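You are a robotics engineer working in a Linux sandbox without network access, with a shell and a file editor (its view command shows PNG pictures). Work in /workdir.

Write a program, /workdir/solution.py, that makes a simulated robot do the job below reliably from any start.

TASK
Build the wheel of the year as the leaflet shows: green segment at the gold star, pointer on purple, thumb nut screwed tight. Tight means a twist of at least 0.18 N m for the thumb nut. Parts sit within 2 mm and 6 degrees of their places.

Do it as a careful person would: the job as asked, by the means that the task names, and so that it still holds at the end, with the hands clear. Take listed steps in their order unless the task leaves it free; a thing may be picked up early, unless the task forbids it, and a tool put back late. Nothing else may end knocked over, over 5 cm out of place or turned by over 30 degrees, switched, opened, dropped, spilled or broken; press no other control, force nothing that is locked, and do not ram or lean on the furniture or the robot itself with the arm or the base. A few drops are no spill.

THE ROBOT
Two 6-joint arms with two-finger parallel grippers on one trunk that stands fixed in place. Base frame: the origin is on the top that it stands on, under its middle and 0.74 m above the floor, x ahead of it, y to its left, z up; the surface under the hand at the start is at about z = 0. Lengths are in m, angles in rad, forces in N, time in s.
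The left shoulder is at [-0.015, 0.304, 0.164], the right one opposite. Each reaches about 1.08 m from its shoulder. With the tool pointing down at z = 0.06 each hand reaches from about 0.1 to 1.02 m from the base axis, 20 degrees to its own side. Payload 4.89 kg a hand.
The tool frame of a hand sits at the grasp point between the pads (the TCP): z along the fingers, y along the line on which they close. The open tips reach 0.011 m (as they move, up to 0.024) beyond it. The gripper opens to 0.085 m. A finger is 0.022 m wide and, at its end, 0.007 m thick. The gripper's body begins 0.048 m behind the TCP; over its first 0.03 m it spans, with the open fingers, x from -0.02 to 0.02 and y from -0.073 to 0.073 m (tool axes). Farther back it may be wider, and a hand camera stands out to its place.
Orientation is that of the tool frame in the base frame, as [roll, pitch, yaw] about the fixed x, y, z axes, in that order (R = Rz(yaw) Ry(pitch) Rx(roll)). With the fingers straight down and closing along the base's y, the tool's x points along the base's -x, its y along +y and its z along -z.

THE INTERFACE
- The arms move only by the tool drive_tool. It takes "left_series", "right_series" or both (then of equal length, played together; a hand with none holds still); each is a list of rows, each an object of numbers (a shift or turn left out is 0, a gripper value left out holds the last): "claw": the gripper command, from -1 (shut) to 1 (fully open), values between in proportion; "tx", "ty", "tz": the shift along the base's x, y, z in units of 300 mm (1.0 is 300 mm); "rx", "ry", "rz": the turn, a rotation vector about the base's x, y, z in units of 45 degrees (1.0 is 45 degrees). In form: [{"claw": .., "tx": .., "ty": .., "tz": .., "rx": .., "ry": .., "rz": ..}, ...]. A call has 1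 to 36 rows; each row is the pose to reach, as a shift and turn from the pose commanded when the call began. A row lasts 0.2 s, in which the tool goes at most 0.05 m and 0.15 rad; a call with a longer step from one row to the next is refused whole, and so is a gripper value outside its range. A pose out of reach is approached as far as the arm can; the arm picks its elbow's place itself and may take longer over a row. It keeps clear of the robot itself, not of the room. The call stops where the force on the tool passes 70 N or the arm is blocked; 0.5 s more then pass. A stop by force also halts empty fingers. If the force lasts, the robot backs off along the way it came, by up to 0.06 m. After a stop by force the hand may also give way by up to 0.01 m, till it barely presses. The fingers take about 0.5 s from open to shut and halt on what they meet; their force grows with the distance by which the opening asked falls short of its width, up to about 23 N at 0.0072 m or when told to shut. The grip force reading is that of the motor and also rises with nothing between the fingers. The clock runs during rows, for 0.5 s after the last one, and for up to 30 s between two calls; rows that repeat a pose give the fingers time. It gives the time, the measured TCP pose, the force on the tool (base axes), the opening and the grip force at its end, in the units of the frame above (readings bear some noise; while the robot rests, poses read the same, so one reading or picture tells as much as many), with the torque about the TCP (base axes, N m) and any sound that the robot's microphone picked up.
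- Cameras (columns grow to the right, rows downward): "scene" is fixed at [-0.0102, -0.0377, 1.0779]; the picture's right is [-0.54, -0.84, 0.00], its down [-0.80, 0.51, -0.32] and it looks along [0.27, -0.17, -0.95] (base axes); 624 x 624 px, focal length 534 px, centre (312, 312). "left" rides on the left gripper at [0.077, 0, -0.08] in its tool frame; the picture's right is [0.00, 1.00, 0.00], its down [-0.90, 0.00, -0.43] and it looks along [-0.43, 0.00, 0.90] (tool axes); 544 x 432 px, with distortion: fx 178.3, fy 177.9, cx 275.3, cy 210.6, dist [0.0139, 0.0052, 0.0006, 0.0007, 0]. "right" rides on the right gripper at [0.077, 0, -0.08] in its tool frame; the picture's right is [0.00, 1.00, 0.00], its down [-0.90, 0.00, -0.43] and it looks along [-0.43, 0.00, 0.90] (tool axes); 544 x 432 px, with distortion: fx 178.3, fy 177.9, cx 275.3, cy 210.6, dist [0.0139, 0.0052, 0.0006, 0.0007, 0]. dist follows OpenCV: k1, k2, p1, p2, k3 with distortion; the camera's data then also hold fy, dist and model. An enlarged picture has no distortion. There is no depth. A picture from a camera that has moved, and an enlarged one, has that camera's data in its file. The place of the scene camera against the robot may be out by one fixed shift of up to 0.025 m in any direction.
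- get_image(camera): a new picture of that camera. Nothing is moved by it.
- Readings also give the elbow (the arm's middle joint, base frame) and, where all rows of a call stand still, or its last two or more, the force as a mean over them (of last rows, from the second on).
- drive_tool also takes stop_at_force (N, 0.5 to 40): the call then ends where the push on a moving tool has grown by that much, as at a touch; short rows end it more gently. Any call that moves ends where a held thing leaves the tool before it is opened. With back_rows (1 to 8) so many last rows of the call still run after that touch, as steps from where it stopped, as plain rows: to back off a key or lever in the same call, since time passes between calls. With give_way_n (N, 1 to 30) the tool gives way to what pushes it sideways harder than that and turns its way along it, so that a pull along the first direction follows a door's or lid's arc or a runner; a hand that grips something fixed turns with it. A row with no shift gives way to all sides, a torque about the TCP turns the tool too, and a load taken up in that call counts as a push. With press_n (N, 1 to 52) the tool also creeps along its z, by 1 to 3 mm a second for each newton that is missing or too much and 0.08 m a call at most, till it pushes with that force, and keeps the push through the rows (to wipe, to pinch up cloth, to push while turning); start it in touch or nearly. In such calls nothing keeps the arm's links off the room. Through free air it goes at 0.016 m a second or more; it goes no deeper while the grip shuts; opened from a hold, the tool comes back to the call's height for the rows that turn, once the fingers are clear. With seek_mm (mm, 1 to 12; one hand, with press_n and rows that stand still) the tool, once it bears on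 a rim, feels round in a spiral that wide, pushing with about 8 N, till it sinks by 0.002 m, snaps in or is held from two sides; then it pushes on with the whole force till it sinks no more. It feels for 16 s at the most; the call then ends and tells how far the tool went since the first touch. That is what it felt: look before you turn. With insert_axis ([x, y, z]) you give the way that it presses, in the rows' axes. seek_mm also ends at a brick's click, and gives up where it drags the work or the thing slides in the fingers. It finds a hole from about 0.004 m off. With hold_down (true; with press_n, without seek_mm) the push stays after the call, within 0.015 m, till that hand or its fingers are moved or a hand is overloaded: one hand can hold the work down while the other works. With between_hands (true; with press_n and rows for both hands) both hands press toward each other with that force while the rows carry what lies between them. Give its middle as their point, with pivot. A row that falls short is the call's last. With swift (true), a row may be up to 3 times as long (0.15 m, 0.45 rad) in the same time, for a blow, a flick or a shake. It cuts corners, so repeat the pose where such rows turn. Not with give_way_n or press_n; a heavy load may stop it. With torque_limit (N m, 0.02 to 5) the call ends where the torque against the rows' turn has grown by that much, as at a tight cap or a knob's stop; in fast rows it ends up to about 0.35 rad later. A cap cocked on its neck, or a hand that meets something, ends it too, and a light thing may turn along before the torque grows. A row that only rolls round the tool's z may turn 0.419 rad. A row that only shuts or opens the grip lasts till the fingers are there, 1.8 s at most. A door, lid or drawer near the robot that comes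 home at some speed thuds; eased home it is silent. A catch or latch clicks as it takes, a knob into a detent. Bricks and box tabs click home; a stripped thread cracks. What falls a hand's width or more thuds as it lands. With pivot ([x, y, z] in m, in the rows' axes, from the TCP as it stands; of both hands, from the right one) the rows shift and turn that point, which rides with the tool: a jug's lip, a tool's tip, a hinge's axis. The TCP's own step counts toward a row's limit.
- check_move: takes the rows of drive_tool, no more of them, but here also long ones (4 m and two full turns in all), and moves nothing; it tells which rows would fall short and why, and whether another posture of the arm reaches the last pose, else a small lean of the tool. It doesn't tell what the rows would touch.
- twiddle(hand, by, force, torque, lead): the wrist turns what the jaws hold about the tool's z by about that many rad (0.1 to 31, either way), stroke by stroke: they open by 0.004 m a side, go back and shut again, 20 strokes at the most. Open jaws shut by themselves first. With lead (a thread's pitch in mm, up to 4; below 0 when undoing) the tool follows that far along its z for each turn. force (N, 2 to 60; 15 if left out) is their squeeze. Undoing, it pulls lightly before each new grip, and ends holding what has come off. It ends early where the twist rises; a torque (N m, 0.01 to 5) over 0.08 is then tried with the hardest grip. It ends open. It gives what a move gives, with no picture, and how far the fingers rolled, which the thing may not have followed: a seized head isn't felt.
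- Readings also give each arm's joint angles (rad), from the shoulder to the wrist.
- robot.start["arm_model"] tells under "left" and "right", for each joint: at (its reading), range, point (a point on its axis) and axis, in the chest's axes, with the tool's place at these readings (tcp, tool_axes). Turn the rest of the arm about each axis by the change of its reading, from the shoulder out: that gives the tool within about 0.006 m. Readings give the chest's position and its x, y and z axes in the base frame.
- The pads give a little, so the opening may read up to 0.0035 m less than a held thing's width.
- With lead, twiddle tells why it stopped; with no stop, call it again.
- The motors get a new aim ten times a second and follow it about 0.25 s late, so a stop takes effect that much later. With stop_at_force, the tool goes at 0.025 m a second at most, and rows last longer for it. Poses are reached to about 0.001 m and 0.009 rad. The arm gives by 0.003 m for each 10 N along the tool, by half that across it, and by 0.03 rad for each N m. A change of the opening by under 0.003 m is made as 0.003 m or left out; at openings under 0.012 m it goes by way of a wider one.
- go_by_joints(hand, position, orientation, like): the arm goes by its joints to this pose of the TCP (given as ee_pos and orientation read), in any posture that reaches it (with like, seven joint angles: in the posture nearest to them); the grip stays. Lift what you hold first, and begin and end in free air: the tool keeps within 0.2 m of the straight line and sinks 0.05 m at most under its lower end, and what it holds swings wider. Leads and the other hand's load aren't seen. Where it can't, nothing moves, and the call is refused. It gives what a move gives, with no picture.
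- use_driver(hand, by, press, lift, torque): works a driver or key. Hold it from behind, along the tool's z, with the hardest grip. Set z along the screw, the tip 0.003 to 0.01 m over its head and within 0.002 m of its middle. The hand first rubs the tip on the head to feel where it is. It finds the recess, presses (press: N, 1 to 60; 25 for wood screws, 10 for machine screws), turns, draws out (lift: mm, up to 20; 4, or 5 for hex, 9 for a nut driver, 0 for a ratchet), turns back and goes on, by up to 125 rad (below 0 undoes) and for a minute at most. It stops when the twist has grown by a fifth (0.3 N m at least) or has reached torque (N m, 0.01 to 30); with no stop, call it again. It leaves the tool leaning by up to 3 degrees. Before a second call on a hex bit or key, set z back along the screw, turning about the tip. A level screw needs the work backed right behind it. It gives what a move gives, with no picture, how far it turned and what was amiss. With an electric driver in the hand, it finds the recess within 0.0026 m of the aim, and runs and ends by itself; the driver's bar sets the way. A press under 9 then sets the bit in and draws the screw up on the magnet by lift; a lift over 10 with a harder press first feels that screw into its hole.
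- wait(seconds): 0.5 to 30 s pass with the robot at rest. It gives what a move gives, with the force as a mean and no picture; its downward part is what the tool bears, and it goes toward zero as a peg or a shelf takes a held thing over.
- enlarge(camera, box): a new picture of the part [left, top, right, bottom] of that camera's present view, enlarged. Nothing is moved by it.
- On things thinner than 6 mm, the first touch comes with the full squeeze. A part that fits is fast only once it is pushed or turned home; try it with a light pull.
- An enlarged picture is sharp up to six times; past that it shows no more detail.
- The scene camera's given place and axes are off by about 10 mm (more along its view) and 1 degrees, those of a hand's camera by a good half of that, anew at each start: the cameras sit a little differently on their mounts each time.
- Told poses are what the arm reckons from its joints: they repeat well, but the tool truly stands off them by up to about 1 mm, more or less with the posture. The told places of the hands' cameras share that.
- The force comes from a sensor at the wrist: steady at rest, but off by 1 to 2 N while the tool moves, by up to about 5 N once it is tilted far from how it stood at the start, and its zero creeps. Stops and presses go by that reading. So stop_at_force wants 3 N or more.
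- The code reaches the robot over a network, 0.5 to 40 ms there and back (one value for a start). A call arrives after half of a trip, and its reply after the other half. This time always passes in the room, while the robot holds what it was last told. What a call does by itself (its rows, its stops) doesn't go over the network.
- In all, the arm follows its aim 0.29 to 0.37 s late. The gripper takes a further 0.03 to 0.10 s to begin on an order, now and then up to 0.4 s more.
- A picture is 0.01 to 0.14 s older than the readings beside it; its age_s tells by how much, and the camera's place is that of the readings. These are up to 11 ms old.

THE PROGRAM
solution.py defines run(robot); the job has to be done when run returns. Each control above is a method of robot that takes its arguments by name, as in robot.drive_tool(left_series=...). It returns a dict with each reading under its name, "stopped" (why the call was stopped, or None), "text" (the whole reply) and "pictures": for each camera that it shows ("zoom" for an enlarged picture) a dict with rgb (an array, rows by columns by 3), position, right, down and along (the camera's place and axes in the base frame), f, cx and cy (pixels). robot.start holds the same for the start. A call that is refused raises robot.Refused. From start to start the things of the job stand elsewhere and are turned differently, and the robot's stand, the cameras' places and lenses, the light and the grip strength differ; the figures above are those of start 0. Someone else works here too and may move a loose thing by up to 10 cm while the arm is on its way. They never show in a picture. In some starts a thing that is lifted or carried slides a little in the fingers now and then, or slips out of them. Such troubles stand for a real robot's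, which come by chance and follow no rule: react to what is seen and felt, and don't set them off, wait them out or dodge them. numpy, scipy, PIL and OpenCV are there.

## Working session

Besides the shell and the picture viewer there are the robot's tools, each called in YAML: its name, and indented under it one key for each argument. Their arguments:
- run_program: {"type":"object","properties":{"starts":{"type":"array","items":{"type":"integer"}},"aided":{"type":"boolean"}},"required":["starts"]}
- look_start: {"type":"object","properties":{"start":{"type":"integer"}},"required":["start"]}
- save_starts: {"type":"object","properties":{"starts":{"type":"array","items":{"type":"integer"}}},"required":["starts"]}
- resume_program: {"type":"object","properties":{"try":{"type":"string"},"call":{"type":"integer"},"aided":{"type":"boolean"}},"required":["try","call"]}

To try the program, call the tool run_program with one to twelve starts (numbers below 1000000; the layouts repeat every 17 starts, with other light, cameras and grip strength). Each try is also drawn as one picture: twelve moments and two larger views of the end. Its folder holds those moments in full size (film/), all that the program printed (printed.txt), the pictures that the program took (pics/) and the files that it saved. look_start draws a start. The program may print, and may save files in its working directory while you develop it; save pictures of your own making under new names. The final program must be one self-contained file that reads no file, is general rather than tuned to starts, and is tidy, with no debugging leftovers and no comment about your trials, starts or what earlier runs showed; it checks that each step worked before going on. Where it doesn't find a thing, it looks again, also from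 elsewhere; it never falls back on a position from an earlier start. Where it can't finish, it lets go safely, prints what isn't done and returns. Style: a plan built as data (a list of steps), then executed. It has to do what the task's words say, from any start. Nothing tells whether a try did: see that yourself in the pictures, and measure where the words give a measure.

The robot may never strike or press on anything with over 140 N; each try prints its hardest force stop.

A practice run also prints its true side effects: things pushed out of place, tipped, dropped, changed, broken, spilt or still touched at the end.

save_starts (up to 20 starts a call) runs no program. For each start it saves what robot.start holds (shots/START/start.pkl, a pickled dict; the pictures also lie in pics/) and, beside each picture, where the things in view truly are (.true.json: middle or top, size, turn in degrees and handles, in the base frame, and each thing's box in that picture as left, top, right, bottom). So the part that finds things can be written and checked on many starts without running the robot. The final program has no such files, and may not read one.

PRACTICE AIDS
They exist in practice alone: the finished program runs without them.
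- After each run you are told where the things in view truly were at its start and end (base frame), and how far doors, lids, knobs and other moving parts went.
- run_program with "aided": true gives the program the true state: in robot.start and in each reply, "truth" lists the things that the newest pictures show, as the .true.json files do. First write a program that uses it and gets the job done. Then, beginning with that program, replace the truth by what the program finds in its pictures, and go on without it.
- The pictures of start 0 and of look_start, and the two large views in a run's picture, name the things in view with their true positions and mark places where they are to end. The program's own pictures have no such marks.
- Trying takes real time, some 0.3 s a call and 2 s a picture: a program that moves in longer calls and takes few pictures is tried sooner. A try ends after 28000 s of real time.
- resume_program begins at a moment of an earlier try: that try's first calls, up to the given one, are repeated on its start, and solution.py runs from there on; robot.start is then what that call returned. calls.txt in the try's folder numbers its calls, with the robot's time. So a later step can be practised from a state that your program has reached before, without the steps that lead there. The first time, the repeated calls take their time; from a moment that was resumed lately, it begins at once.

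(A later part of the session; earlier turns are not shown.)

View /workdir/view/m0.png

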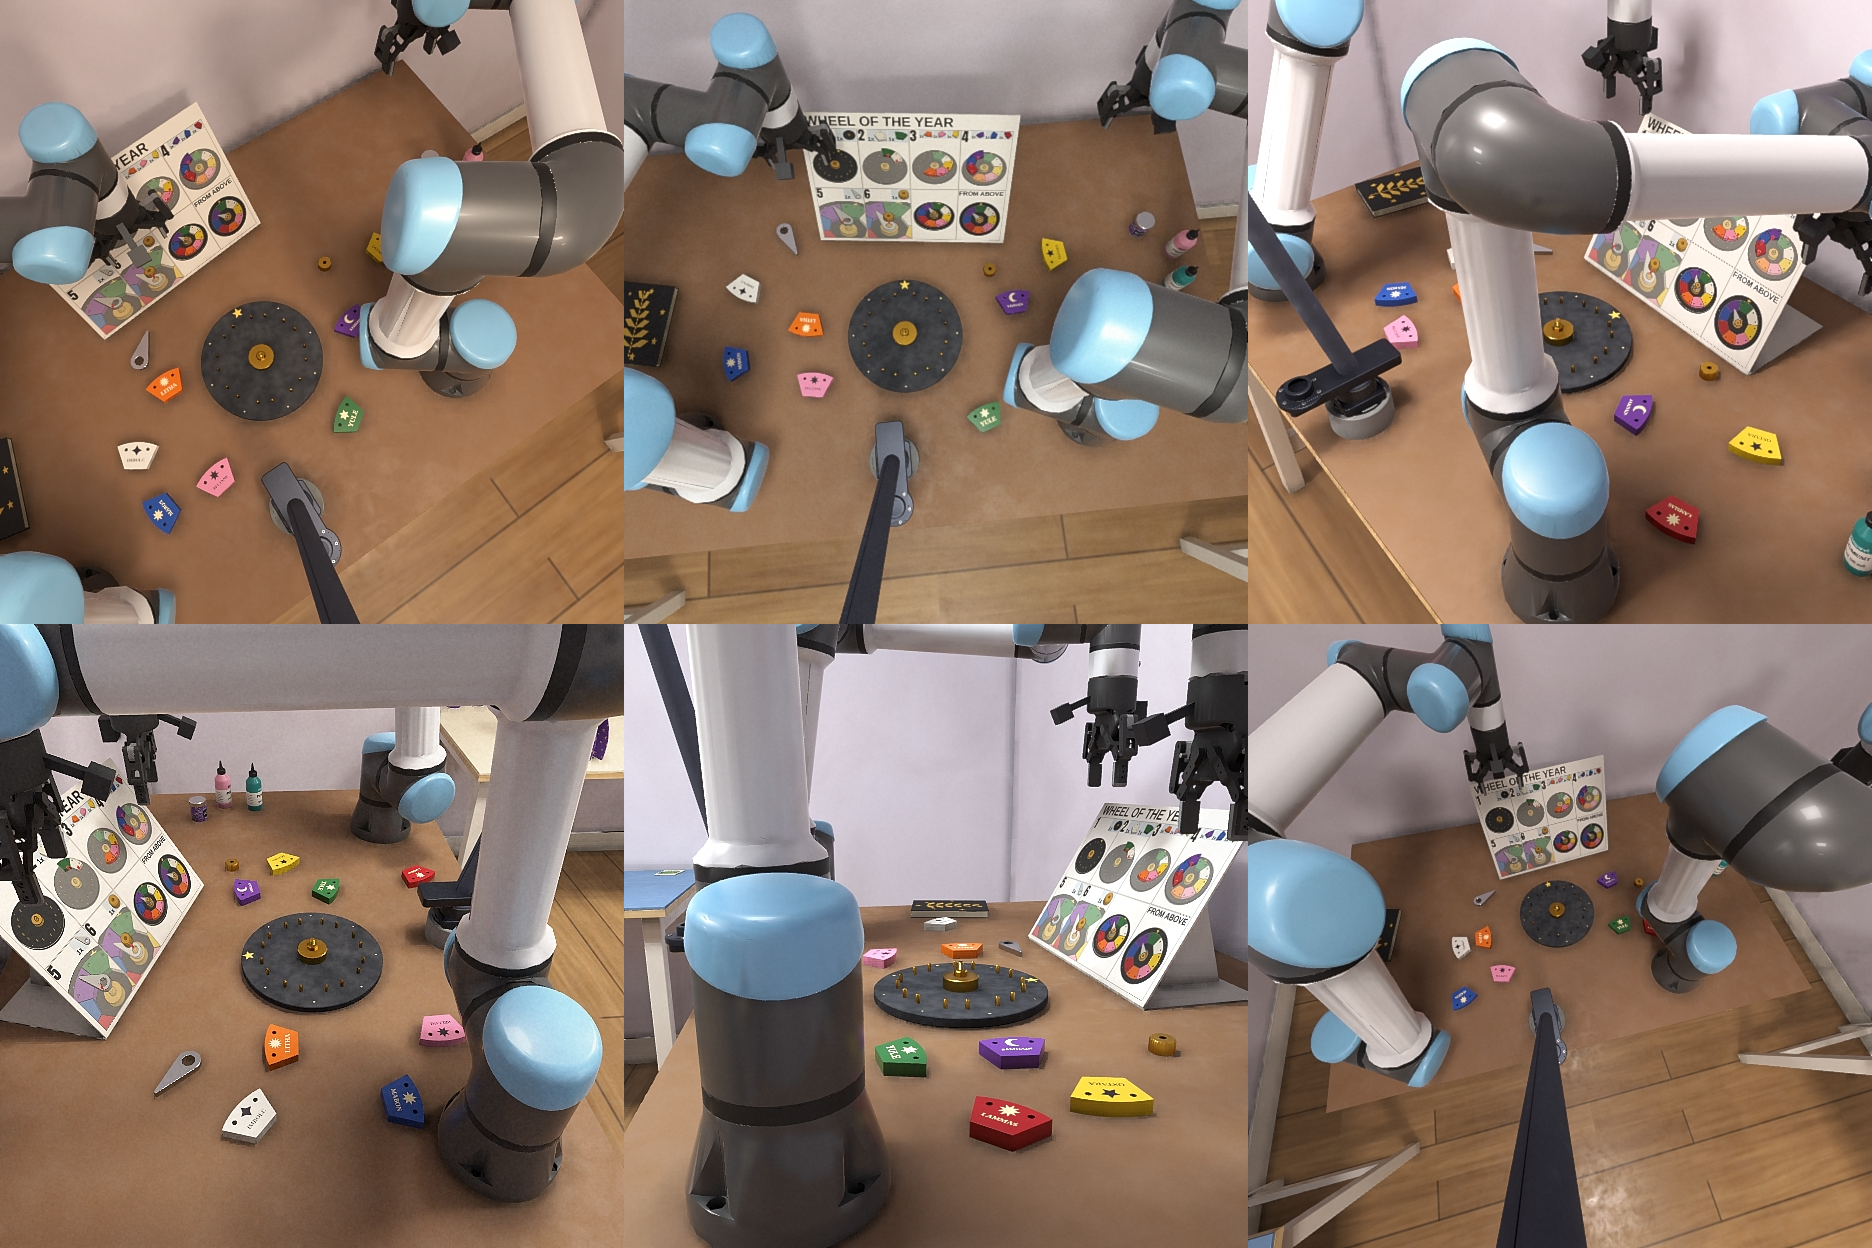

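View /workdir/view/m6.png

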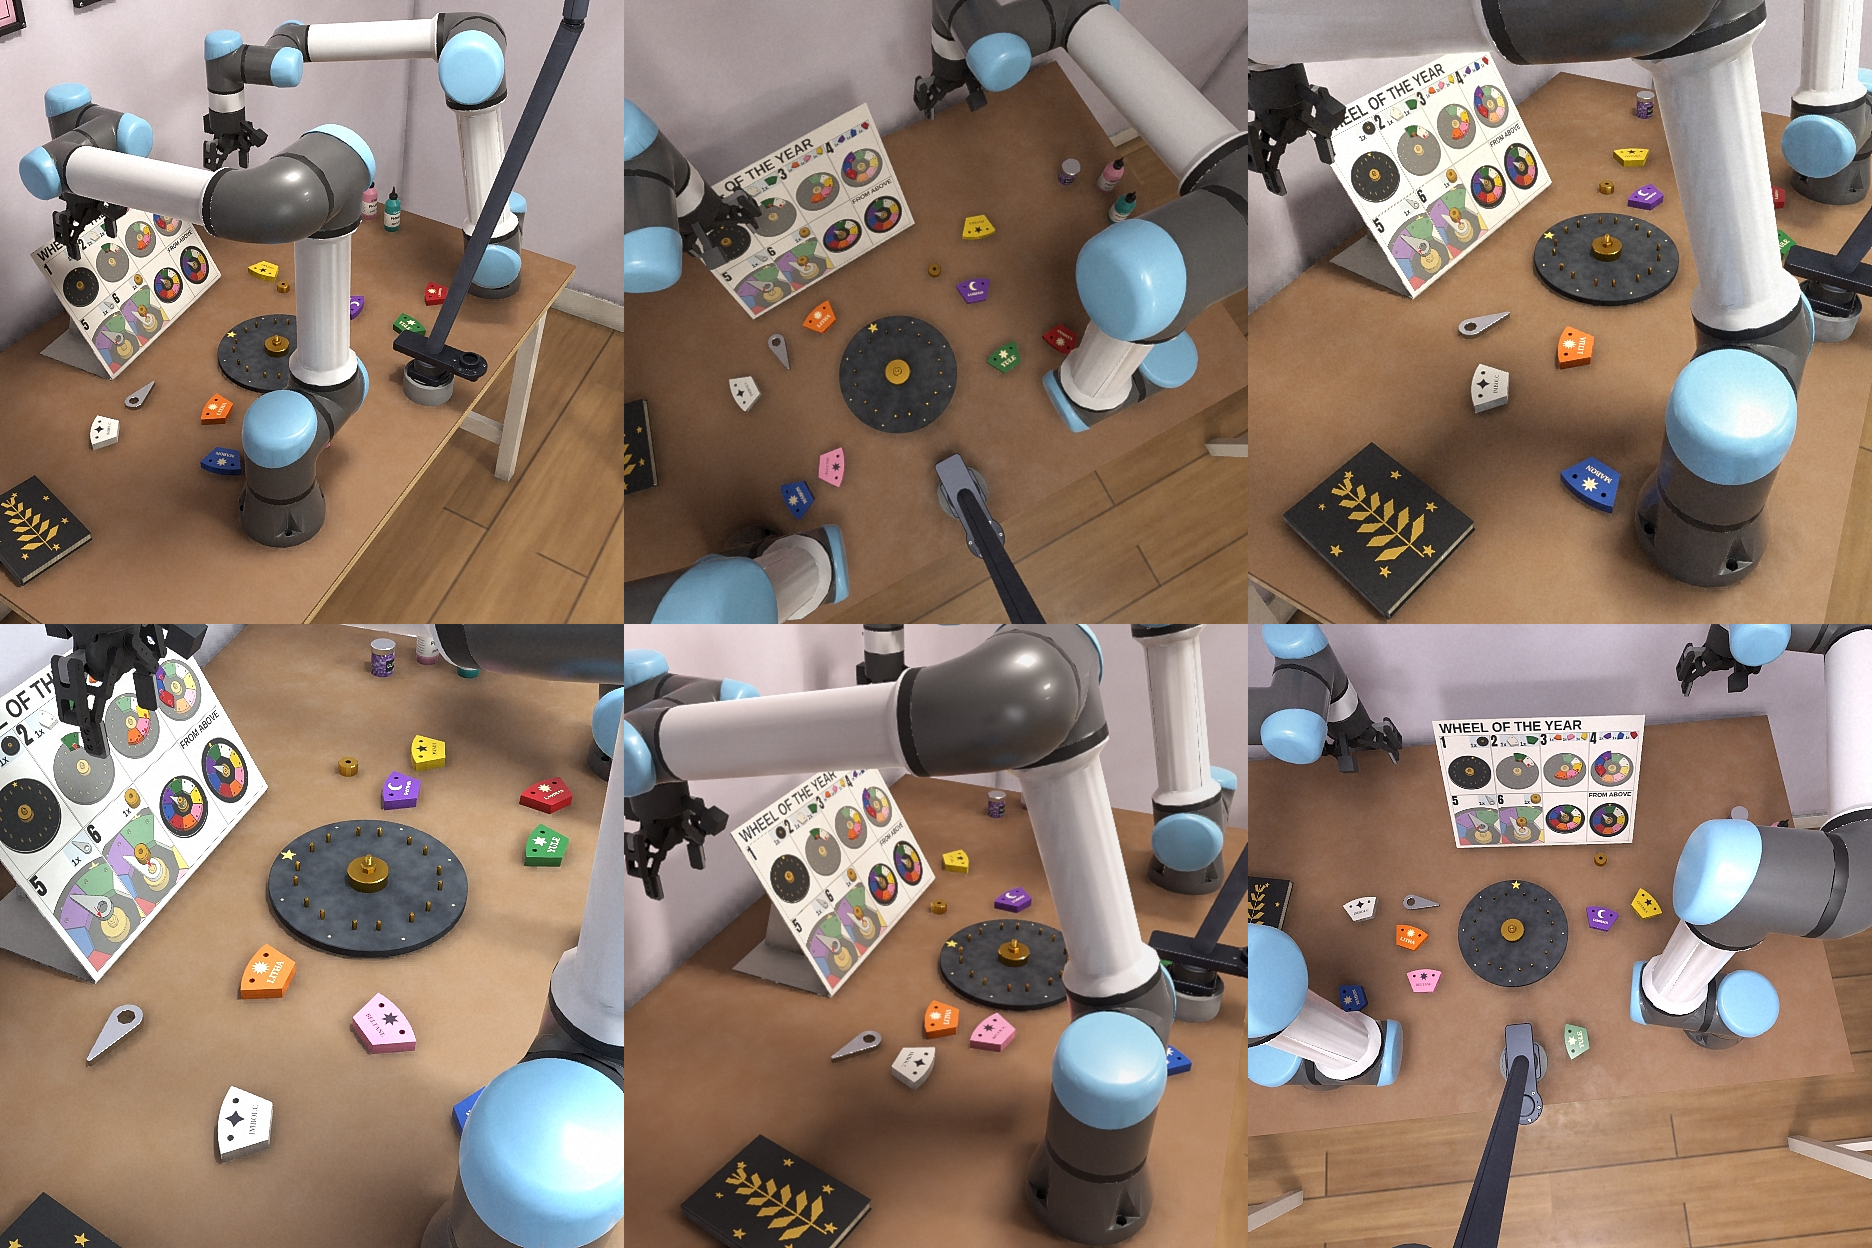

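View /workdir/view/m12.png

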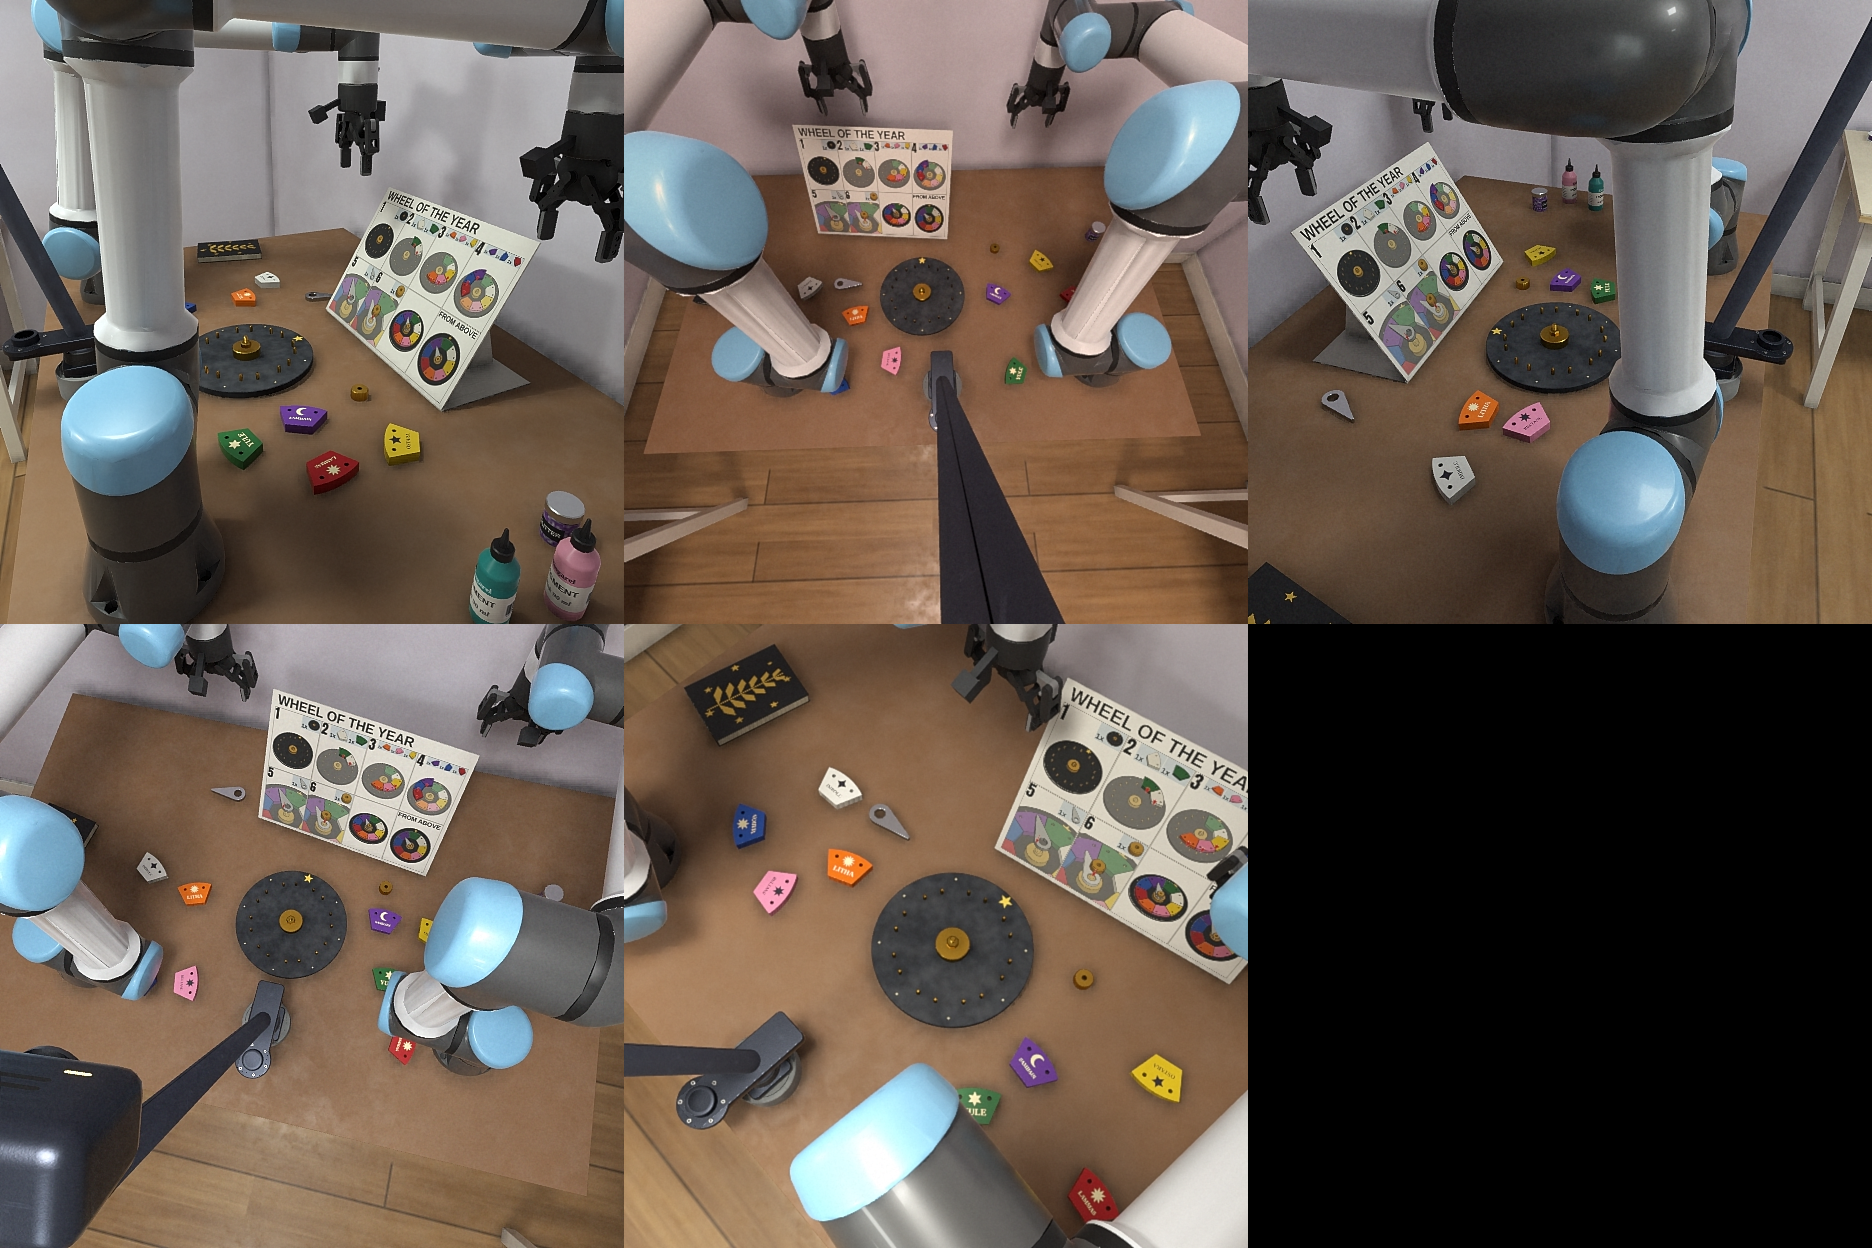

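```bash
cd /workdir; cat > solution.py <<'E'
import numpy as np, cv2
def run(robot):
    p=robot.start['pictures']['scene']
    def proj(X):
        d=np.array(X)-p['position']
        return p['cx']+p['f']*d@p['right']/(d@p['along']), p['cy']+p['f']*d@p['down']/(d@p['along'])
    for t in robot.start['truth']:
        print(t)
    T=robot.start['truth']
    seen=set()
    for t in T:
        if 'box' not in t or t['name'] in seen: continue
        if t['name'].split()[0] in ('leaflet','slate','pointer','thumb','litha','samhain'):
            seen.add(t['name'])
            u,v=proj(t['centre'])
            r=max(t['size'])*0.62*p['f']/np.linalg.norm(np.array(t['centre'])-p['position'])
            if t['name']=='slate disc':
                rs=[r,r*0.3]
            else: rs=[r*1.2 if t['name']!='leaflet' else r*.9]
            for r in rs:
                r=max(r,25)
                try:
                    o=robot.enlarge(camera='scene',box=[int(max(0,u-r)),int(max(0,v-r)),int(min(623,u+r)),int(min(623,v+r))])
                    z=o['pictures']['zoom']
                    print(t['name'],{k:(v.shape if k=='rgb' else v) for k,v in z.items()}, o['text'])
                except Exception as e: print(e)
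E
```

```text
(no output)
```

run_program:
  starts: [1,4,9,16]
  aided: true

```text
start 1: the program ran to its end; ended at 0 s after 0 calls; force stops 0; side effects: none; picture: runs/003_start1/film.png
truly, at the start (base frame, m): slate disc middle [0.259, -0.042, 0.027], turned -94.0 degrees; yule segment middle [0.066, -0.197, 0.008], turned -71.0 degrees; imbolc segment middle [0.398, 0.305, 0.008], turned 57.0 degrees; ostara segment middle [0.416, -0.394, 0.008], turned 6.0 degrees; beltane segment middle [0.169, 0.16, 0.008], turned -100.0 degrees; litha segment middle [0.301, 0.171, 0.008], turned 78.0 degrees; mabon segment middle [0.233, 0.327, 0.008], turned 6.0 degrees; samhain segment middle [0.31, -0.288, 0.008], turned -87.0 degrees; pointer middle [0.508, 0.207, 0.005], turned 115.0 degrees; thumb nut middle [0.391, -0.244, 0.009], turned -105.0 degrees; leaflet middle [0.573, -0.085, 0.133], turned -96.0 degrees; glitter jar middle [0.46, -0.6, 0.026], turned -90.0 degrees; pigment bottle middle [0.4, -0.67, 0.061], turned -90.0 degrees; pigment bottle middle [0.32, -0.65, 0.061], turned -98.0 degrees
truly, at the end (base frame, m): slate disc middle [0.259, -0.042, 0.027], turned -94.0 degrees; yule segment middle [0.066, -0.197, 0.008], turned -71.0 degrees; imbolc segment middle [0.398, 0.305, 0.008], turned 57.0 degrees; ostara segment middle [0.416, -0.394, 0.008], turned 6.0 degrees; beltane segment middle [0.169, 0.16, 0.008], turned -100.0 degrees; litha segment middle [0.301, 0.171, 0.008], turned 78.0 degrees; mabon segment middle [0.233, 0.327, 0.008], turned 6.0 degrees; samhain segment middle [0.31, -0.288, 0.008], turned -87.0 degrees; pointer middle [0.508, 0.207, 0.005], turned 115.0 degrees; thumb nut middle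 [0.391, -0.244, 0.009], turned -105.0 degrees; leaflet middle [0.573, -0.085, 0.133], turned -96.0 degrees; glitter jar middle [0.46, -0.6, 0.026], turned -90.0 degrees; pigment bottle middle [0.4, -0.67, 0.061], turned -90.0 degrees; pigment bottle middle [0.32, -0.65, 0.061], turned -98.0 degrees
{'name': 'slate disc', 'centre': [0.259, -0.042, 0.027], 'size': [0.25, 0.25, 0.054], 'yaw': -94.0, 'tilt': 0, 'foot_top_z': [0.0, 0.054]}
{'name': 'yule segment', 'centre': [0.066, -0.197, 0.008], 'size': [0.077, 0.05, 0.016], 'yaw': -71.0, 'tilt': 0, 'foot_top_z': [0.0, 0.016]}
{'name': 'imbolc segment', 'centre': [0.398, 0.305, 0.008], 'size': [0.077, 0.05, 0.016], 'yaw': 57.0, 'tilt': 0, 'foot_top_z': [0.0, 0.016]}
{'name': 'ostara segment', 'centre': [0.416, -0.394, 0.008], 'size': [0.077, 0.05, 0.016], 'yaw': 6.0, 'tilt': 0, 'foot_top_z': [0.0, 0.016]}
{'name': 'beltane segment', 'centre': [0.169, 0.16, 0.008], 'size': [0.077, 0.05, 0.016], 'yaw': -100.0, 'tilt': 0, 'foot_top_z': [0.0, 0.016]}
{'name': 'litha segment', 'centre': [0.301, 0.171, 0.008], 'size': [0.077, 0.05, 0.016], 'yaw': 78.0, 'tilt': 0, 'foot_top_z': [0.0, 0.016]}
{'name': 'mabon segment', 'centre': [0.233, 0.327, 0.008], 'size': [0.077, 0.05, 0.016], 'yaw': 6.0, 'tilt': 0, 'foot_top_z': [0.0, 0.016]}
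{'name': 'samhain segment', 'centre': [0.31, -0.288, 0.008], 'size': [0.077, 0.05, 0.016], 'yaw': -87.0, 'tilt': 0, 'foot_top_z': [0.0, 0.016]}
{'name': 'pointer', 'centre': [0.508, 0.207, 0.005], 'size': [0.035, 0.083, 0.01], 'yaw': 115.0, 'tilt': 0, 'foot_top_z': [0.0, 0.01]}
{'name': 'thumb nut', 'centre': [0.391, -0.244, 0.009], 'size': [0.03, 0.029, 0.017], 'yaw': -105.0, 'tilt': 0, 'foot_top_z': [0.0, 0.017]}
{'name': 'leaflet', 'centre': [0.573, -0.085, 0.133], 'size': [0.42, 0.193, 0.265], 'yaw': -96.0, 'tilt': 0, 'foot_top_z': [0.0, 0.265]}
{'name': 'glitter jar', 'centre': [0.46, -0.6, 0.026], 'size': [0.042, 0.04, 0.052], 'yaw': -90.0, 'tilt': 0, 'foot_top_z': [0.0, 0.052]}
{'name': 'pigment bottle', 'centre': [0.4, -0.67, 0.061], 'size': [0.04, 0.038, 0.122], 'yaw': -90.0, 'tilt': 0, 'foot_top_z': [0.0, 0.122]}
{'name': 'pigment bottle', 'centre': [0.32, -0.65, 0.061], 'size': [0.04, 0.038, 0.122], 'yaw': -98.0, 'tilt': 0, 'foot_top_z': [0.0, 0.122]}

start 4: the program ran to its end; ended at 0 s after 0 calls; force stops 0; side effects: none; picture: runs/003_start4/film.png
truly, at the start (base frame, m): slate disc middle [0.282, -0.014, 0.027], turned -83.0 degrees; yule segment middle [0.17, -0.221, 0.008], turned -83.0 degrees; imbolc segment middle [0.34, 0.427, 0.008], turned 41.0 degrees; ostara segment middle [0.355, -0.343, 0.008], turned 166.0 degrees; beltane segment middle [0.186, 0.19, 0.008], turned -113.0 degrees; litha segment middle [0.337, 0.21, 0.008], turned -5.0 degrees; lammas segment middle [0.242, -0.373, 0.008], turned -44.0 degrees; samhain segment middle [0.297, -0.229, 0.008], turned -5.0 degrees; pointer middle [0.433, 0.22, 0.005], turned -176.0 degrees; thumb nut middle [0.471, -0.239, 0.009], turned 136.0 degrees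; leaflet middle [0.599, 0.102, 0.133], turned -87.0 degrees; glitter jar middle [0.51, -0.55, 0.026], turned -90.0 degrees; pigment bottle middle [0.45, -0.62, 0.061], turned -90.0 degrees; pigment bottle middle [0.37, -0.6, 0.061], turned -98.0 degrees
truly, at the end (base frame, m): slate disc middle [0.282, -0.014, 0.027], turned -83.0 degrees; yule segment middle [0.17, -0.221, 0.008], turned -83.0 degrees; imbolc segment middle [0.34, 0.427, 0.008], turned 41.0 degrees; ostara segment middle [0.355, -0.343, 0.008], turned 166.0 degrees; beltane segment middle [0.186, 0.19, 0.008], turned -113.0 degrees; litha segment middle [0.337, 0.21, 0.008], turned -5.0 degrees; lammas segment middle [0.242, -0.373, 0.008], turned -44.0 degrees; samhain segment middle [0.297, -0.229, 0.008], turned -5.0 degrees; pointer middle [0.433, 0.22, 0.005], turned -176.0 degrees; thumb nut middle [0.471, -0.239, 0.009], turned 136.0 degrees; leaflet middle [0.599, 0.102, 0.133], turned -87.0 degrees; glitter jar middle [0.51, -0.55, 0.026], turned -90.0 degrees; pigment bottle middle [0.45, -0.62, 0.061], turned -90.0 degrees; pigment bottle middle [0.37, -0.6, 0.061], turned -98.0 degrees
{'name': 'slate disc', 'centre': [0.282, -0.014, 0.027], 'size': [0.25, 0.25, 0.054], 'yaw': -83.0, 'tilt': 0, 'foot_top_z': [0.0, 0.054]}
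{'name': 'yule segment', 'centre': [0.17, -0.221, 0.008], 'size': [0.077, 0.05, 0.016], 'yaw': -83.0, 'tilt': 0, 'foot_top_z': [0.0, 0.016]}
{'name': 'imbolc segment', 'centre': [0.34, 0.427, 0.008], 'size': [0.077, 0.05, 0.016], 'yaw': 41.0, 'tilt': 0, 'foot_top_z': [0.0, 0.016]}
{'name': 'ostara segment', 'centre': [0.355, -0.343, 0.008], 'size': [0.077, 0.05, 0.016], 'yaw': 166.0, 'tilt': 0, 'foot_top_z': [0.0, 0.016]}
{'name': 'beltane segment', 'centre': [0.186, 0.19, 0.008], 'size': [0.077, 0.05, 0.016], 'yaw': -113.0, 'tilt': 0, 'foot_top_z': [0.0, 0.016]}
{'name': 'litha segment', 'centre': [0.337, 0.21, 0.008], 'size': [0.077, 0.05, 0.016], 'yaw': -5.0, 'tilt': 0, 'foot_top_z': [0.0, 0.016]}
{'name': 'lammas segment', 'centre': [0.242, -0.373, 0.008], 'size': [0.077, 0.05, 0.016], 'yaw': -44.0, 'tilt': 0, 'foot_top_z': [0.0, 0.016]}
{'name': 'samhain segment', 'centre': [0.297, -0.229, 0.008], 'size': [0.077, 0.05, 0.016], 'yaw': -5.0, 'tilt': 0, 'foot_top_z': [0.0, 0.016]}
{'name': 'pointer', 'centre': [0.433, 0.22, 0.005], 'size': [0.035, 0.083, 0.01], 'yaw': -176.0, 'tilt': 0, 'foot_top_z': [0.0, 0.01]}
{'name': 'thumb nut', 'centre': [0.471, -0.239, 0.009], 'size': [0.03, 0.029, 0.017], 'yaw': 136.0, 'tilt': 0, 'foot_top_z': [0.0, 0.017]}
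{'name': 'leaflet', 'centre': [0.599, 0.102, 0.133], 'size': [0.42, 0.193, 0.265], 'yaw': -87.0, 'tilt': 0, 'foot_top_z': [0.0, 0.265]}
{'name': 'glitter jar', 'centre': [0.51, -0.55, 0.026], 'size': [0.042, 0.04, 0.052], 'yaw': -90.0, 'tilt': 0, 'foot_top_z': [0.0, 0.052]}
{'name': 'pigment bottle', 'centre': [0.45, -0.62, 0.061], 'size': [0.04, 0.038, 0.122], 'yaw': -90.0, 'tilt': 0, 'foot_top_z': [0.0, 0.122]}
{'name': 'pigment bottle', 'centre': [0.37, -0.6, 0.061], 'size': [0.04, 0.038, 0.122], 'yaw': -98.0, 'tilt': 0, 'foot_top_z': [0.0, 0.122]}

start 9: the program ran to its end; ended at 0 s after 0 calls; force stops 0; side effects: none; picture: runs/003_start9/film.png
truly, at the start (base frame, m): slate disc middle [0.34, -0.006, 0.027], turned -94.0 degrees; yule segment middle [0.147, -0.161, 0.008], turned -92.0 degrees; imbolc segment middle [0.33, 0.371, 0.008], turned -71.0 degrees; ostara segment middle [0.357, -0.32, 0.008], turned -73.0 degrees; beltane segment middle [0.246, 0.206, 0.008], turned 140.0 degrees; litha segment middle [0.392, 0.182, 0.008], turned -87.0 degrees; lammas segment middle [0.167, -0.278, 0.008], turned -123.0 degrees; mabon segment middle [0.116, 0.277, 0.008], turned 57.0 degrees; samhain segment middle [0.364, -0.211, 0.008], turned -81.0 degrees; pointer middle [0.51, 0.322, 0.005], turned -6.0 degrees; thumb nut middle [0.456, -0.242, 0.009], turned -59.0 degrees; leaflet middle [0.655, 0.049, 0.133], turned -93.0 degrees; glitter jar middle [0.51, -0.55, 0.026], turned -90.0 degrees; pigment bottle middle [0.45, -0.62, 0.061], turned -90.0 degrees
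truly, at the end (base frame, m): slate disc middle [0.34, -0.006, 0.027], turned -94.0 degrees; yule segment middle [0.147, -0.161, 0.008], turned -92.0 degrees; imbolc segment middle [0.33, 0.371, 0.008], turned -71.0 degrees; ostara segment middle [0.357, -0.32, 0.008], turned -73.0 degrees; beltane segment middle [0.246, 0.206, 0.008], turned 140.0 degrees; litha segment middle [0.392, 0.182, 0.008], turned -87.0 degrees; lammas segment middle [0.167, -0.278, 0.008], turned -123.0 degrees; mabon segment middle [0.116, 0.277, 0.008], turned 57.0 degrees; samhain segment middle [0.364, -0.211, 0.008], turned -81.0 degrees; pointer middle [0.51, 0.322, 0.005], turned -6.0 degrees; thumb nut middle [0.456, -0.242, 0.009], turned -59.0 degrees; leaflet middle [0.655, 0.049, 0.133], turned -93.0 degrees; glitter jar middle [0.51, -0.55, 0.026], turned -90.0 degrees; pigment bottle middle [0.45, -0.62, 0.061], turned -90.0 degrees
{'name': 'slate disc', 'centre': [0.34, -0.006, 0.027], 'size': [0.25, 0.25, 0.054], 'yaw': -94.0, 'tilt': 0, 'foot_top_z': [0.0, 0.054]}
{'name': 'yule segment', 'centre': [0.147, -0.161, 0.008], 'size': [0.077, 0.05, 0.016], 'yaw': -92.0, 'tilt': 0, 'foot_top_z': [0.0, 0.016]}
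{'name': 'imbolc segment', 'centre': [0.33, 0.371, 0.008], 'size': [0.077, 0.05, 0.016], 'yaw': -71.0, 'tilt': 0, 'foot_top_z': [0.0, 0.016]}
{'name': 'ostara segment', 'centre': [0.357, -0.32, 0.008], 'size': [0.077, 0.05, 0.016], 'yaw': -73.0, 'tilt': 0, 'foot_top_z': [0.0, 0.016]}
{'name': 'beltane segment', 'centre': [0.246, 0.206, 0.008], 'size': [0.077, 0.05, 0.016], 'yaw': 140.0, 'tilt': 0, 'foot_top_z': [0.0, 0.016]}
{'name': 'litha segment', 'centre': [0.392, 0.182, 0.008], 'size': [0.077, 0.05, 0.016], 'yaw': -87.0, 'tilt': 0, 'foot_top_z': [0.0, 0.016]}
{'name': 'lammas segment', 'centre': [0.167, -0.278, 0.008], 'size': [0.077, 0.05, 0.016], 'yaw': -123.0, 'tilt': 0, 'foot_top_z': [0.0, 0.016]}
{'name': 'mabon segment', 'centre': [0.116, 0.277, 0.008], 'size': [0.077, 0.05, 0.016], 'yaw': 57.0, 'tilt': 0, 'foot_top_z': [0.0, 0.016]}
{'name': 'samhain segment', 'centre': [0.364, -0.211, 0.008], 'size': [0.077, 0.05, 0.016], 'yaw': -81.0, 'tilt': 0, 'foot_top_z': [0.0, 0.016]}
{'name': 'pointer', 'centre': [0.51, 0.322, 0.005], 'size': [0.035, 0.083, 0.01], 'yaw': -6.0, 'tilt': 0, 'foot_top_z': [0.0, 0.01]}
{'name': 'thumb nut', 'centre': [0.456, -0.242, 0.009], 'size': [0.03, 0.029, 0.017], 'yaw': -59.0, 'tilt': 0, 'foot_top_z': [0.0, 0.017]}
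{'name': 'leaflet', 'centre': [0.655, 0.049, 0.133], 'size': [0.42, 0.193, 0.265], 'yaw': -93.0, 'tilt': 0, 'foot_top_z': [0.0, 0.265]}
{'name': 'glitter jar', 'centre': [0.51, -0.55, 0.026], 'size': [0.042, 0.04, 0.052], 'yaw': -90.0, 'tilt': 0, 'foot_top_z': [0.0, 0.052]}
{'name': 'pigment bottle', 'centre': [0.45, -0.62, 0.061], 'size': [0.04, 0.038, 0.122], 'yaw': -90.0, 'tilt': 0, 'foot_top_z': [0.0, 0.122]}

start 16: the program ran to its end; ended at 0 s after 0 calls; force stops 0; side effects: none; picture: runs/003_start16/film.png
truly, at the start (base frame, m): slate disc middle [0.329, -0.048, 0.027], turned -92.0 degrees; yule segment middle [0.187, -0.243, 0.008], turned -46.0 degrees; imbolc segment middle [0.382, 0.285, 0.008], turned -86.0 degrees; ostara segment middle [0.412, -0.398, 0.008], turned 103.0 degrees; beltane segment middle [0.189, 0.215, 0.008], turned -164.0 degrees; litha segment middle [0.298, 0.166, 0.008], turned -65.0 degrees; lammas segment middle [0.217, -0.444, 0.008], turned -100.0 degrees; mabon segment middle [0.231, 0.333, 0.008], turned 47.0 degrees; samhain segment middle [0.289, -0.259, 0.008], turned -97.0 degrees; pointer middle [0.405, 0.179, 0.005], turned -176.0 degrees; thumb nut middle [0.44, -0.221, 0.009], turned -131.0 degrees; leaflet middle [0.642, -0.151, 0.133], turned -76.0 degrees; glitter jar middle [0.51, -0.6, 0.026], turned -90.0 degrees; pigment bottle middle [0.45, -0.67, 0.061], turned -90.0 degrees; pigment bottle middle [0.37, -0.65, 0.061], turned -98.0 degrees
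truly, at the end (base frame, m): slate disc middle [0.329, -0.048, 0.027], turned -92.0 degrees; yule segment middle [0.187, -0.243, 0.008], turned -46.0 degrees; imbolc segment middle [0.382, 0.285, 0.008], turned -86.0 degrees; ostara segment middle [0.412, -0.398, 0.008], turned 103.0 degrees; beltane segment middle [0.189, 0.215, 0.008], turned -164.0 degrees; litha segment middle [0.298, 0.166, 0.008], turned -65.0 degrees; lammas segment middle [0.217, -0.444, 0.008], turned -100.0 degrees; mabon segment middle [0.231, 0.333, 0.008], turned 47.0 degrees; samhain segment middle [0.289, -0.259, 0.008], turned -97.0 degrees; pointer middle [0.405, 0.179, 0.005], turned -176.0 degrees; thumb nut middle [0.44, -0.221, 0.009], turned -131.0 degrees; leaflet middle [0.642, -0.151, 0.133], turned -76.0 degrees; glitter jar middle [0.51, -0.6, 0.026], turned -90.0 degrees; pigment bottle middle [0.45, -0.67, 0.061], turned -90.0 degrees; pigment bottle middle [0.37, -0.65, 0.061], turned -98.0 degrees
{'name': 'slate disc', 'centre': [0.329, -0.048, 0.027], 'size': [0.25, 0.25, 0.054], 'yaw': -92.0, 'tilt': 0, 'foot_top_z': [0.0, 0.054]}
{'name': 'yule segment', 'centre': [0.187, -0.243, 0.008], 'size': [0.077, 0.05, 0.016], 'yaw': -46.0, 'tilt': 0, 'foot_top_z': [0.0, 0.016]}
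{'name': 'imbolc segment', 'centre': [0.382, 0.285, 0.008], 'size': [0.077, 0.05, 0.016], 'yaw': -86.0, 'tilt': 0, 'foot_top_z': [0.0, 0.016]}
{'name': 'ostara segment', 'centre': [0.412, -0.398, 0.008], 'size': [0.077, 0.05, 0.016], 'yaw': 103.0, 'tilt': 0, 'foot_top_z': [0.0, 0.016]}
{'name': 'beltane segment', 'centre': [0.189, 0.215, 0.008], 'size': [0.077, 0.05, 0.016], 'yaw': -164.0, 'tilt': 0, 'foot_top_z': [0.0, 0.016]}
{'name': 'litha segment', 'centre': [0.298, 0.166, 0.008], 'size': [0.077, 0.05, 0.016], 'yaw': -65.0, 'tilt': 0, 'foot_top_z': [0.0, 0.016]}
{'name': 'lammas segment', 'centre': [0.217, -0.444, 0.008], 'size': [0.077, 0.05, 0.016], 'yaw': -100.0, 'tilt': 0, 'foot_top_z': [0.0, 0.016]}
{'name': 'mabon segment', 'centre': [0.231, 0.333, 0.008], 'size': [0.077, 0.05, 0.016], 'yaw': 47.0, 'tilt': 0, 'foot_top_z': [0.0, 0.016]}
{'name': 'samhain segment', 'centre': [0.289, -0.259, 0.008], 'size': [0.077, 0.05, 0.016], 'yaw': -97.0, 'tilt': 0, 'foot_top_z': [0.0, 0.016]}
{'name': 'pointer', 'centre': [0.405, 0.179, 0.005], 'size': [0.035, 0.083, 0.01], 'yaw': -176.0, 'tilt': 0, 'foot_top_z': [0.0, 0.01]}
{'name': 'thumb nut', 'centre': [0.44, -0.221, 0.009], 'size': [0.03, 0.029, 0.017], 'yaw': -131.0, 'tilt': 0, 'foot_top_z': [0.0, 0.017]}
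{'name': 'leaflet', 'centre': [0.642, -0.151, 0.133], 'size': [0.42, 0.193, 0.265], 'yaw': -76.0, 'tilt': 0, 'foot_top_z': [0.0, 0.265]}
{'name': 'glitter jar', 'centre': [0.51, -0.6, 0.026], 'size': [0.042, 0.04, 0.052], 'yaw': -90.0, 'tilt': 0, 'foot_top_z': [0.0, 0.052]}
{'name': 'pigment bottle', 'centre': [0.45, -0.67, 0.061], 'size': [0.04, 0.038, 0.122], 'yaw': -90.0, 'tilt': 0, 'foot_top_z': [0.0, 0.122]}
{'name': 'pigment bottle', 'centre': [0.37, -0.65, 0.061], 'size': [0.04, 0.038, 0.122], 'yaw': -98.0, 'tilt': 0, 'foot_top_z': [0.0, 0.122]}
```

```bash
cd /workdir; cat > solution.py <<'E'
import numpy as np, cv2
def run(robot):
    p=robot.start['pictures']['scene']
    def proj(X):
        d=np.array(X)-p['position']
        return p['cx']+p['f']*d@p['right']/(d@p['along']), p['cy']+p['f']*d@p['down']/(d@p['along'])
    T=robot.start['truth']
    seen=set()
    for t in T:
        if t['name'] in seen: continue
        if t['name'].split()[0] in ('leaflet','slate','pointer','thumb','litha','samhain'):
            seen.add(t['name'])
            u,v=proj(t['centre'])
            r=max(t['size'])*0.62*p['f']/np.linalg.norm(np.array(t['centre'])-p['position'])
            if t['name']=='slate disc':
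                rs=[r,r*0.3]
            else: rs=[r*1.2 if t['name']!='leaflet' else r*.9]
            for r in rs:
                r=max(r,25)
                try:
                    o=robot.enlarge(camera='scene',box=[int(max(0,u-r)),int(max(0,v-r)),int(min(623,u+r)),int(min(623,v+r))])
                    z=o['pictures']['zoom']
                    print(t['name'],z['rgb'].shape,z['f'],z['cx'],z['cy'],r)
                except Exception as e: print(e)
    print(o['text'], o.keys())
E
```

```text
(no output)
```

run_program:
  starts: [1,4,9]
  aided: true

```text
start 1: the program ran to its end; ended at 0 s after 7 calls; force stops 0; side effects: none; picture: runs/004_start1/film.png
truly, at the start (base frame, m): slate disc middle [0.259, -0.042, 0.027], turned -94.0 degrees; yule segment middle [0.066, -0.197, 0.008], turned -71.0 degrees; imbolc segment middle [0.398, 0.305, 0.008], turned 57.0 degrees; ostara segment middle [0.416, -0.394, 0.008], turned 6.0 degrees; beltane segment middle [0.169, 0.16, 0.008], turned -100.0 degrees; litha segment middle [0.301, 0.171, 0.008], turned 78.0 degrees; mabon segment middle [0.233, 0.327, 0.008], turned 6.0 degrees; samhain segment middle [0.31, -0.288, 0.008], turned -87.0 degrees; pointer middle [0.508, 0.207, 0.005], turned 115.0 degrees; thumb nut middle [0.391, -0.244, 0.009], turned -105.0 degrees; leaflet middle [0.573, -0.085, 0.133], turned -96.0 degrees; glitter jar middle [0.46, -0.6, 0.026], turned -90.0 degrees; pigment bottle middle [0.4, -0.67, 0.061], turned -90.0 degrees; pigment bottle middle [0.32, -0.65, 0.061], turned -98.0 degrees
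truly, at the end (base frame, m): slate disc middle [0.259, -0.042, 0.027], turned -94.0 degrees; yule segment middle [0.066, -0.197, 0.008], turned -71.0 degrees; imbolc segment middle [0.398, 0.305, 0.008], turned 57.0 degrees; ostara segment middle [0.416, -0.394, 0.008], turned 6.0 degrees; beltane segment middle [0.169, 0.16, 0.008], turned -100.0 degrees; litha segment middle [0.301, 0.171, 0.008], turned 78.0 degrees; mabon segment middle [0.233, 0.327, 0.008], turned 6.0 degrees; samhain segment middle [0.31, -0.288, 0.008], turned -87.0 degrees; pointer middle [0.508, 0.207, 0.005], turned 115.0 degrees; thumb nut middle [0.391, -0.244, 0.009], turned -105.0 degrees; leaflet middle [0.573, -0.085, 0.133], turned -96.0 degrees; glitter jar middle [0.46, -0.6, 0.026], turned -90.0 degrees; pigment bottle middle [0.4, -0.67, 0.061], turned -90.0 degrees; pigment bottle middle [0.32, -0.65, 0.061], turned -98.0 degrees
slate disc (624, 624, 3) 2171.3 466.9 240.0 71.26674796918851
slate disc (624, 624, 3) 6209.8 748.8 99.8 25
litha segment (624, 624, 3) 6209.8 1959.4 212.2 25
samhain segment (624, 624, 3) 6088.0 -581.2 477.2 25.301180762262465
pointer (624, 624, 3) 6209.8 2184.0 1273.0 25.267759173625798
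thumb nut (624, 624, 3) 6209.8 -299.5 886.1 25
leaflet (624, 624, 3) 1450.9 398.0 723.1 106.88347139286267
2.92 times; it has an f, cx and cy of its own dict_keys(['stopped', 'text', '2.92 times; it has an f, cx and cy of its own', 'truth', 'pictures'])

start 4: the program ran to its end; ended at 0 s after 7 calls; force stops 0; side effects: none; picture: runs/004_start4/film.png
truly, at the start (base frame, m): slate disc middle [0.282, -0.014, 0.027], turned -83.0 degrees; yule segment middle [0.17, -0.221, 0.008], turned -83.0 degrees; imbolc segment middle [0.34, 0.427, 0.008], turned 41.0 degrees; ostara segment middle [0.355, -0.343, 0.008], turned 166.0 degrees; beltane segment middle [0.186, 0.19, 0.008], turned -113.0 degrees; litha segment middle [0.337, 0.21, 0.008], turned -5.0 degrees; lammas segment middle [0.242, -0.373, 0.008], turned -44.0 degrees; samhain segment middle [0.297, -0.229, 0.008], turned -5.0 degrees; pointer middle [0.433, 0.22, 0.005], turned -176.0 degrees; thumb nut middle [0.471, -0.239, 0.009], turned 136.0 degrees; leaflet middle [0.599, 0.102, 0.133], turned -87.0 degrees; glitter jar middle [0.51, -0.55, 0.026], turned -90.0 degrees; pigment bottle middle [0.45, -0.62, 0.061], turned -90.0 degrees; pigment bottle middle [0.37, -0.6, 0.061], turned -98.0 degrees
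truly, at the end (base frame, m): slate disc middle [0.282, -0.014, 0.027], turned -83.0 degrees; yule segment middle [0.17, -0.221, 0.008], turned -83.0 degrees; imbolc segment middle [0.34, 0.427, 0.008], turned 41.0 degrees; ostara segment middle [0.355, -0.343, 0.008], turned 166.0 degrees; beltane segment middle [0.186, 0.19, 0.008], turned -113.0 degrees; litha segment middle [0.337, 0.21, 0.008], turned -5.0 degrees; lammas segment middle [0.242, -0.373, 0.008], turned -44.0 degrees; samhain segment middle [0.297, -0.229, 0.008], turned -5.0 degrees; pointer middle [0.433, 0.22, 0.005], turned -176.0 degrees; thumb nut middle [0.471, -0.239, 0.009], turned 136.0 degrees; leaflet middle [0.599, 0.102, 0.133], turned -87.0 degrees; glitter jar middle [0.51, -0.55, 0.026], turned -90.0 degrees; pigment bottle middle [0.45, -0.62, 0.061], turned -90.0 degrees; pigment bottle middle [0.37, -0.6, 0.061], turned -98.0 degrees
slate disc (624, 624, 3) 1834.4 262.2 187.5 106.4609892172224
slate disc (624, 624, 3) 6105.2 146.2 -107.2 31.93829676516672
litha segment (624, 624, 3) 6202.1 89.1 178.3 31.52279968659534
samhain segment (624, 624, 3) 3946.8 -113.5 -419.2 49.32885725064185
pointer (624, 624, 3) 5831.8 -353.9 209.6 33.01579852145699
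thumb nut (624, 624, 3) 7814.6 -2358.7 -1035.8 25
leaflet (624, 624, 3) 1457.9 -102.4 426.1 133.73535780626926
2.33 times; it has an f, cx and cy of its own dict_keys(['stopped', 'text', '2.33 times; it has an f, cx and cy of its own', 'truth', 'pictures'])

start 9: the program ran to its end; ended at 0 s after 7 calls; force stops 0; side effects: none; picture: runs/004_start9/film.png
truly, at the start (base frame, m): slate disc middle [0.34, -0.006, 0.027], turned -94.0 degrees; yule segment middle [0.147, -0.161, 0.008], turned -92.0 degrees; imbolc segment middle [0.33, 0.371, 0.008], turned -71.0 degrees; ostara segment middle [0.357, -0.32, 0.008], turned -73.0 degrees; beltane segment middle [0.246, 0.206, 0.008], turned 140.0 degrees; litha segment middle [0.392, 0.182, 0.008], turned -87.0 degrees; lammas segment middle [0.167, -0.278, 0.008], turned -123.0 degrees; mabon segment middle [0.116, 0.277, 0.008], turned 57.0 degrees; samhain segment middle [0.364, -0.211, 0.008], turned -81.0 degrees; pointer middle [0.51, 0.322, 0.005], turned -6.0 degrees; thumb nut middle [0.456, -0.242, 0.009], turned -59.0 degrees; leaflet middle [0.655, 0.049, 0.133], turned -93.0 degrees; glitter jar middle [0.51, -0.55, 0.026], turned -90.0 degrees; pigment bottle middle [0.45, -0.62, 0.061], turned -90.0 degrees
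truly, at the end (base frame, m): slate disc middle [0.34, -0.006, 0.027], turned -94.0 degrees; yule segment middle [0.147, -0.161, 0.008], turned -92.0 degrees; imbolc segment middle [0.33, 0.371, 0.008], turned -71.0 degrees; ostara segment middle [0.357, -0.32, 0.008], turned -73.0 degrees; beltane segment middle [0.246, 0.206, 0.008], turned 140.0 degrees; litha segment middle [0.392, 0.182, 0.008], turned -87.0 degrees; lammas segment middle [0.167, -0.278, 0.008], turned -123.0 degrees; mabon segment middle [0.116, 0.277, 0.008], turned 57.0 degrees; samhain segment middle [0.364, -0.211, 0.008], turned -81.0 degrees; pointer middle [0.51, 0.322, 0.005], turned -6.0 degrees; thumb nut middle [0.456, -0.242, 0.009], turned -59.0 degrees; leaflet middle [0.655, 0.049, 0.133], turned -93.0 degrees; glitter jar middle [0.51, -0.55, 0.026], turned -90.0 degrees; pigment bottle middle [0.45, -0.62, 0.061], turned -90.0 degrees
slate disc (624, 624, 3) 2139.6 225.9 429.3 124.83980683734578
slate disc (624, 624, 3) 7132.0 25.0 707.2 37.45194205120373
litha segment (624, 624, 3) 5296.0 729.0 -37.1 50.64570776443432
samhain segment (624, 624, 3) 6770.9 -229.1 1334.9 39.76221947204424
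pointer (624, 624, 3) 4775.9 1565.6 -345.4 56.03284471819354
thumb nut (624, 624, 3) 10698.0 112.3 2258.9 25
leaflet (624, 624, 3) 1541.5 561.1 561.1 185.05184834848907
1.80 times; it has an f, cx and cy of its own dict_keys(['stopped', 'text', '1.80 times; it has an f, cx and cy of its own', 'truth', 'pictures'])
```

```bash
cd /workdir; ls runs/004_start1 runs/004_start1/pics; cat runs/004_start1/calls.txt; python3 -c "
import cv2,glob,numpy as np
for s in (1,4,9):
    f=sorted(glob.glob(f'runs/004_start{s}/pics/*zoom*.png'))
    a=[cv2.resize(cv2.imread(x),(624,624)) for x in f]
    cv2.imwrite(f'view/z{s}.png',np.vstack([np.hstack(a[:3]),np.hstack(a[3:6])]))
    cv2.imwrite(f'view/leaf{s}.png',cv2.resize(a[6],None,fx=2,fy=2,interpolation=cv2.INTER_CUBIC))
"
```

```text
runs/004_start1:
calls.txt
film
film.png
pics
printed.txt
solution.py

runs/004_start1/pics:
000_left.json
000_left.png
000_right.json
000_right.png
000_scene.json
000_scene.png
001_zoom.json
001_zoom.png
002_zoom.json
002_zoom.png
003_zoom.json
003_zoom.png
004_zoom.json
004_zoom.png
005_zoom.json
005_zoom.png
006_zoom.json
006_zoom.png
007_zoom.json
007_zoom.png
1 0.1 s enlarge
2 0.1 s enlarge
3 0.1 s enlarge
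4 0.2 s enlarge
5 0.2 s enlarge
6 0.3 s enlarge
7 0.3 s enlarge
```

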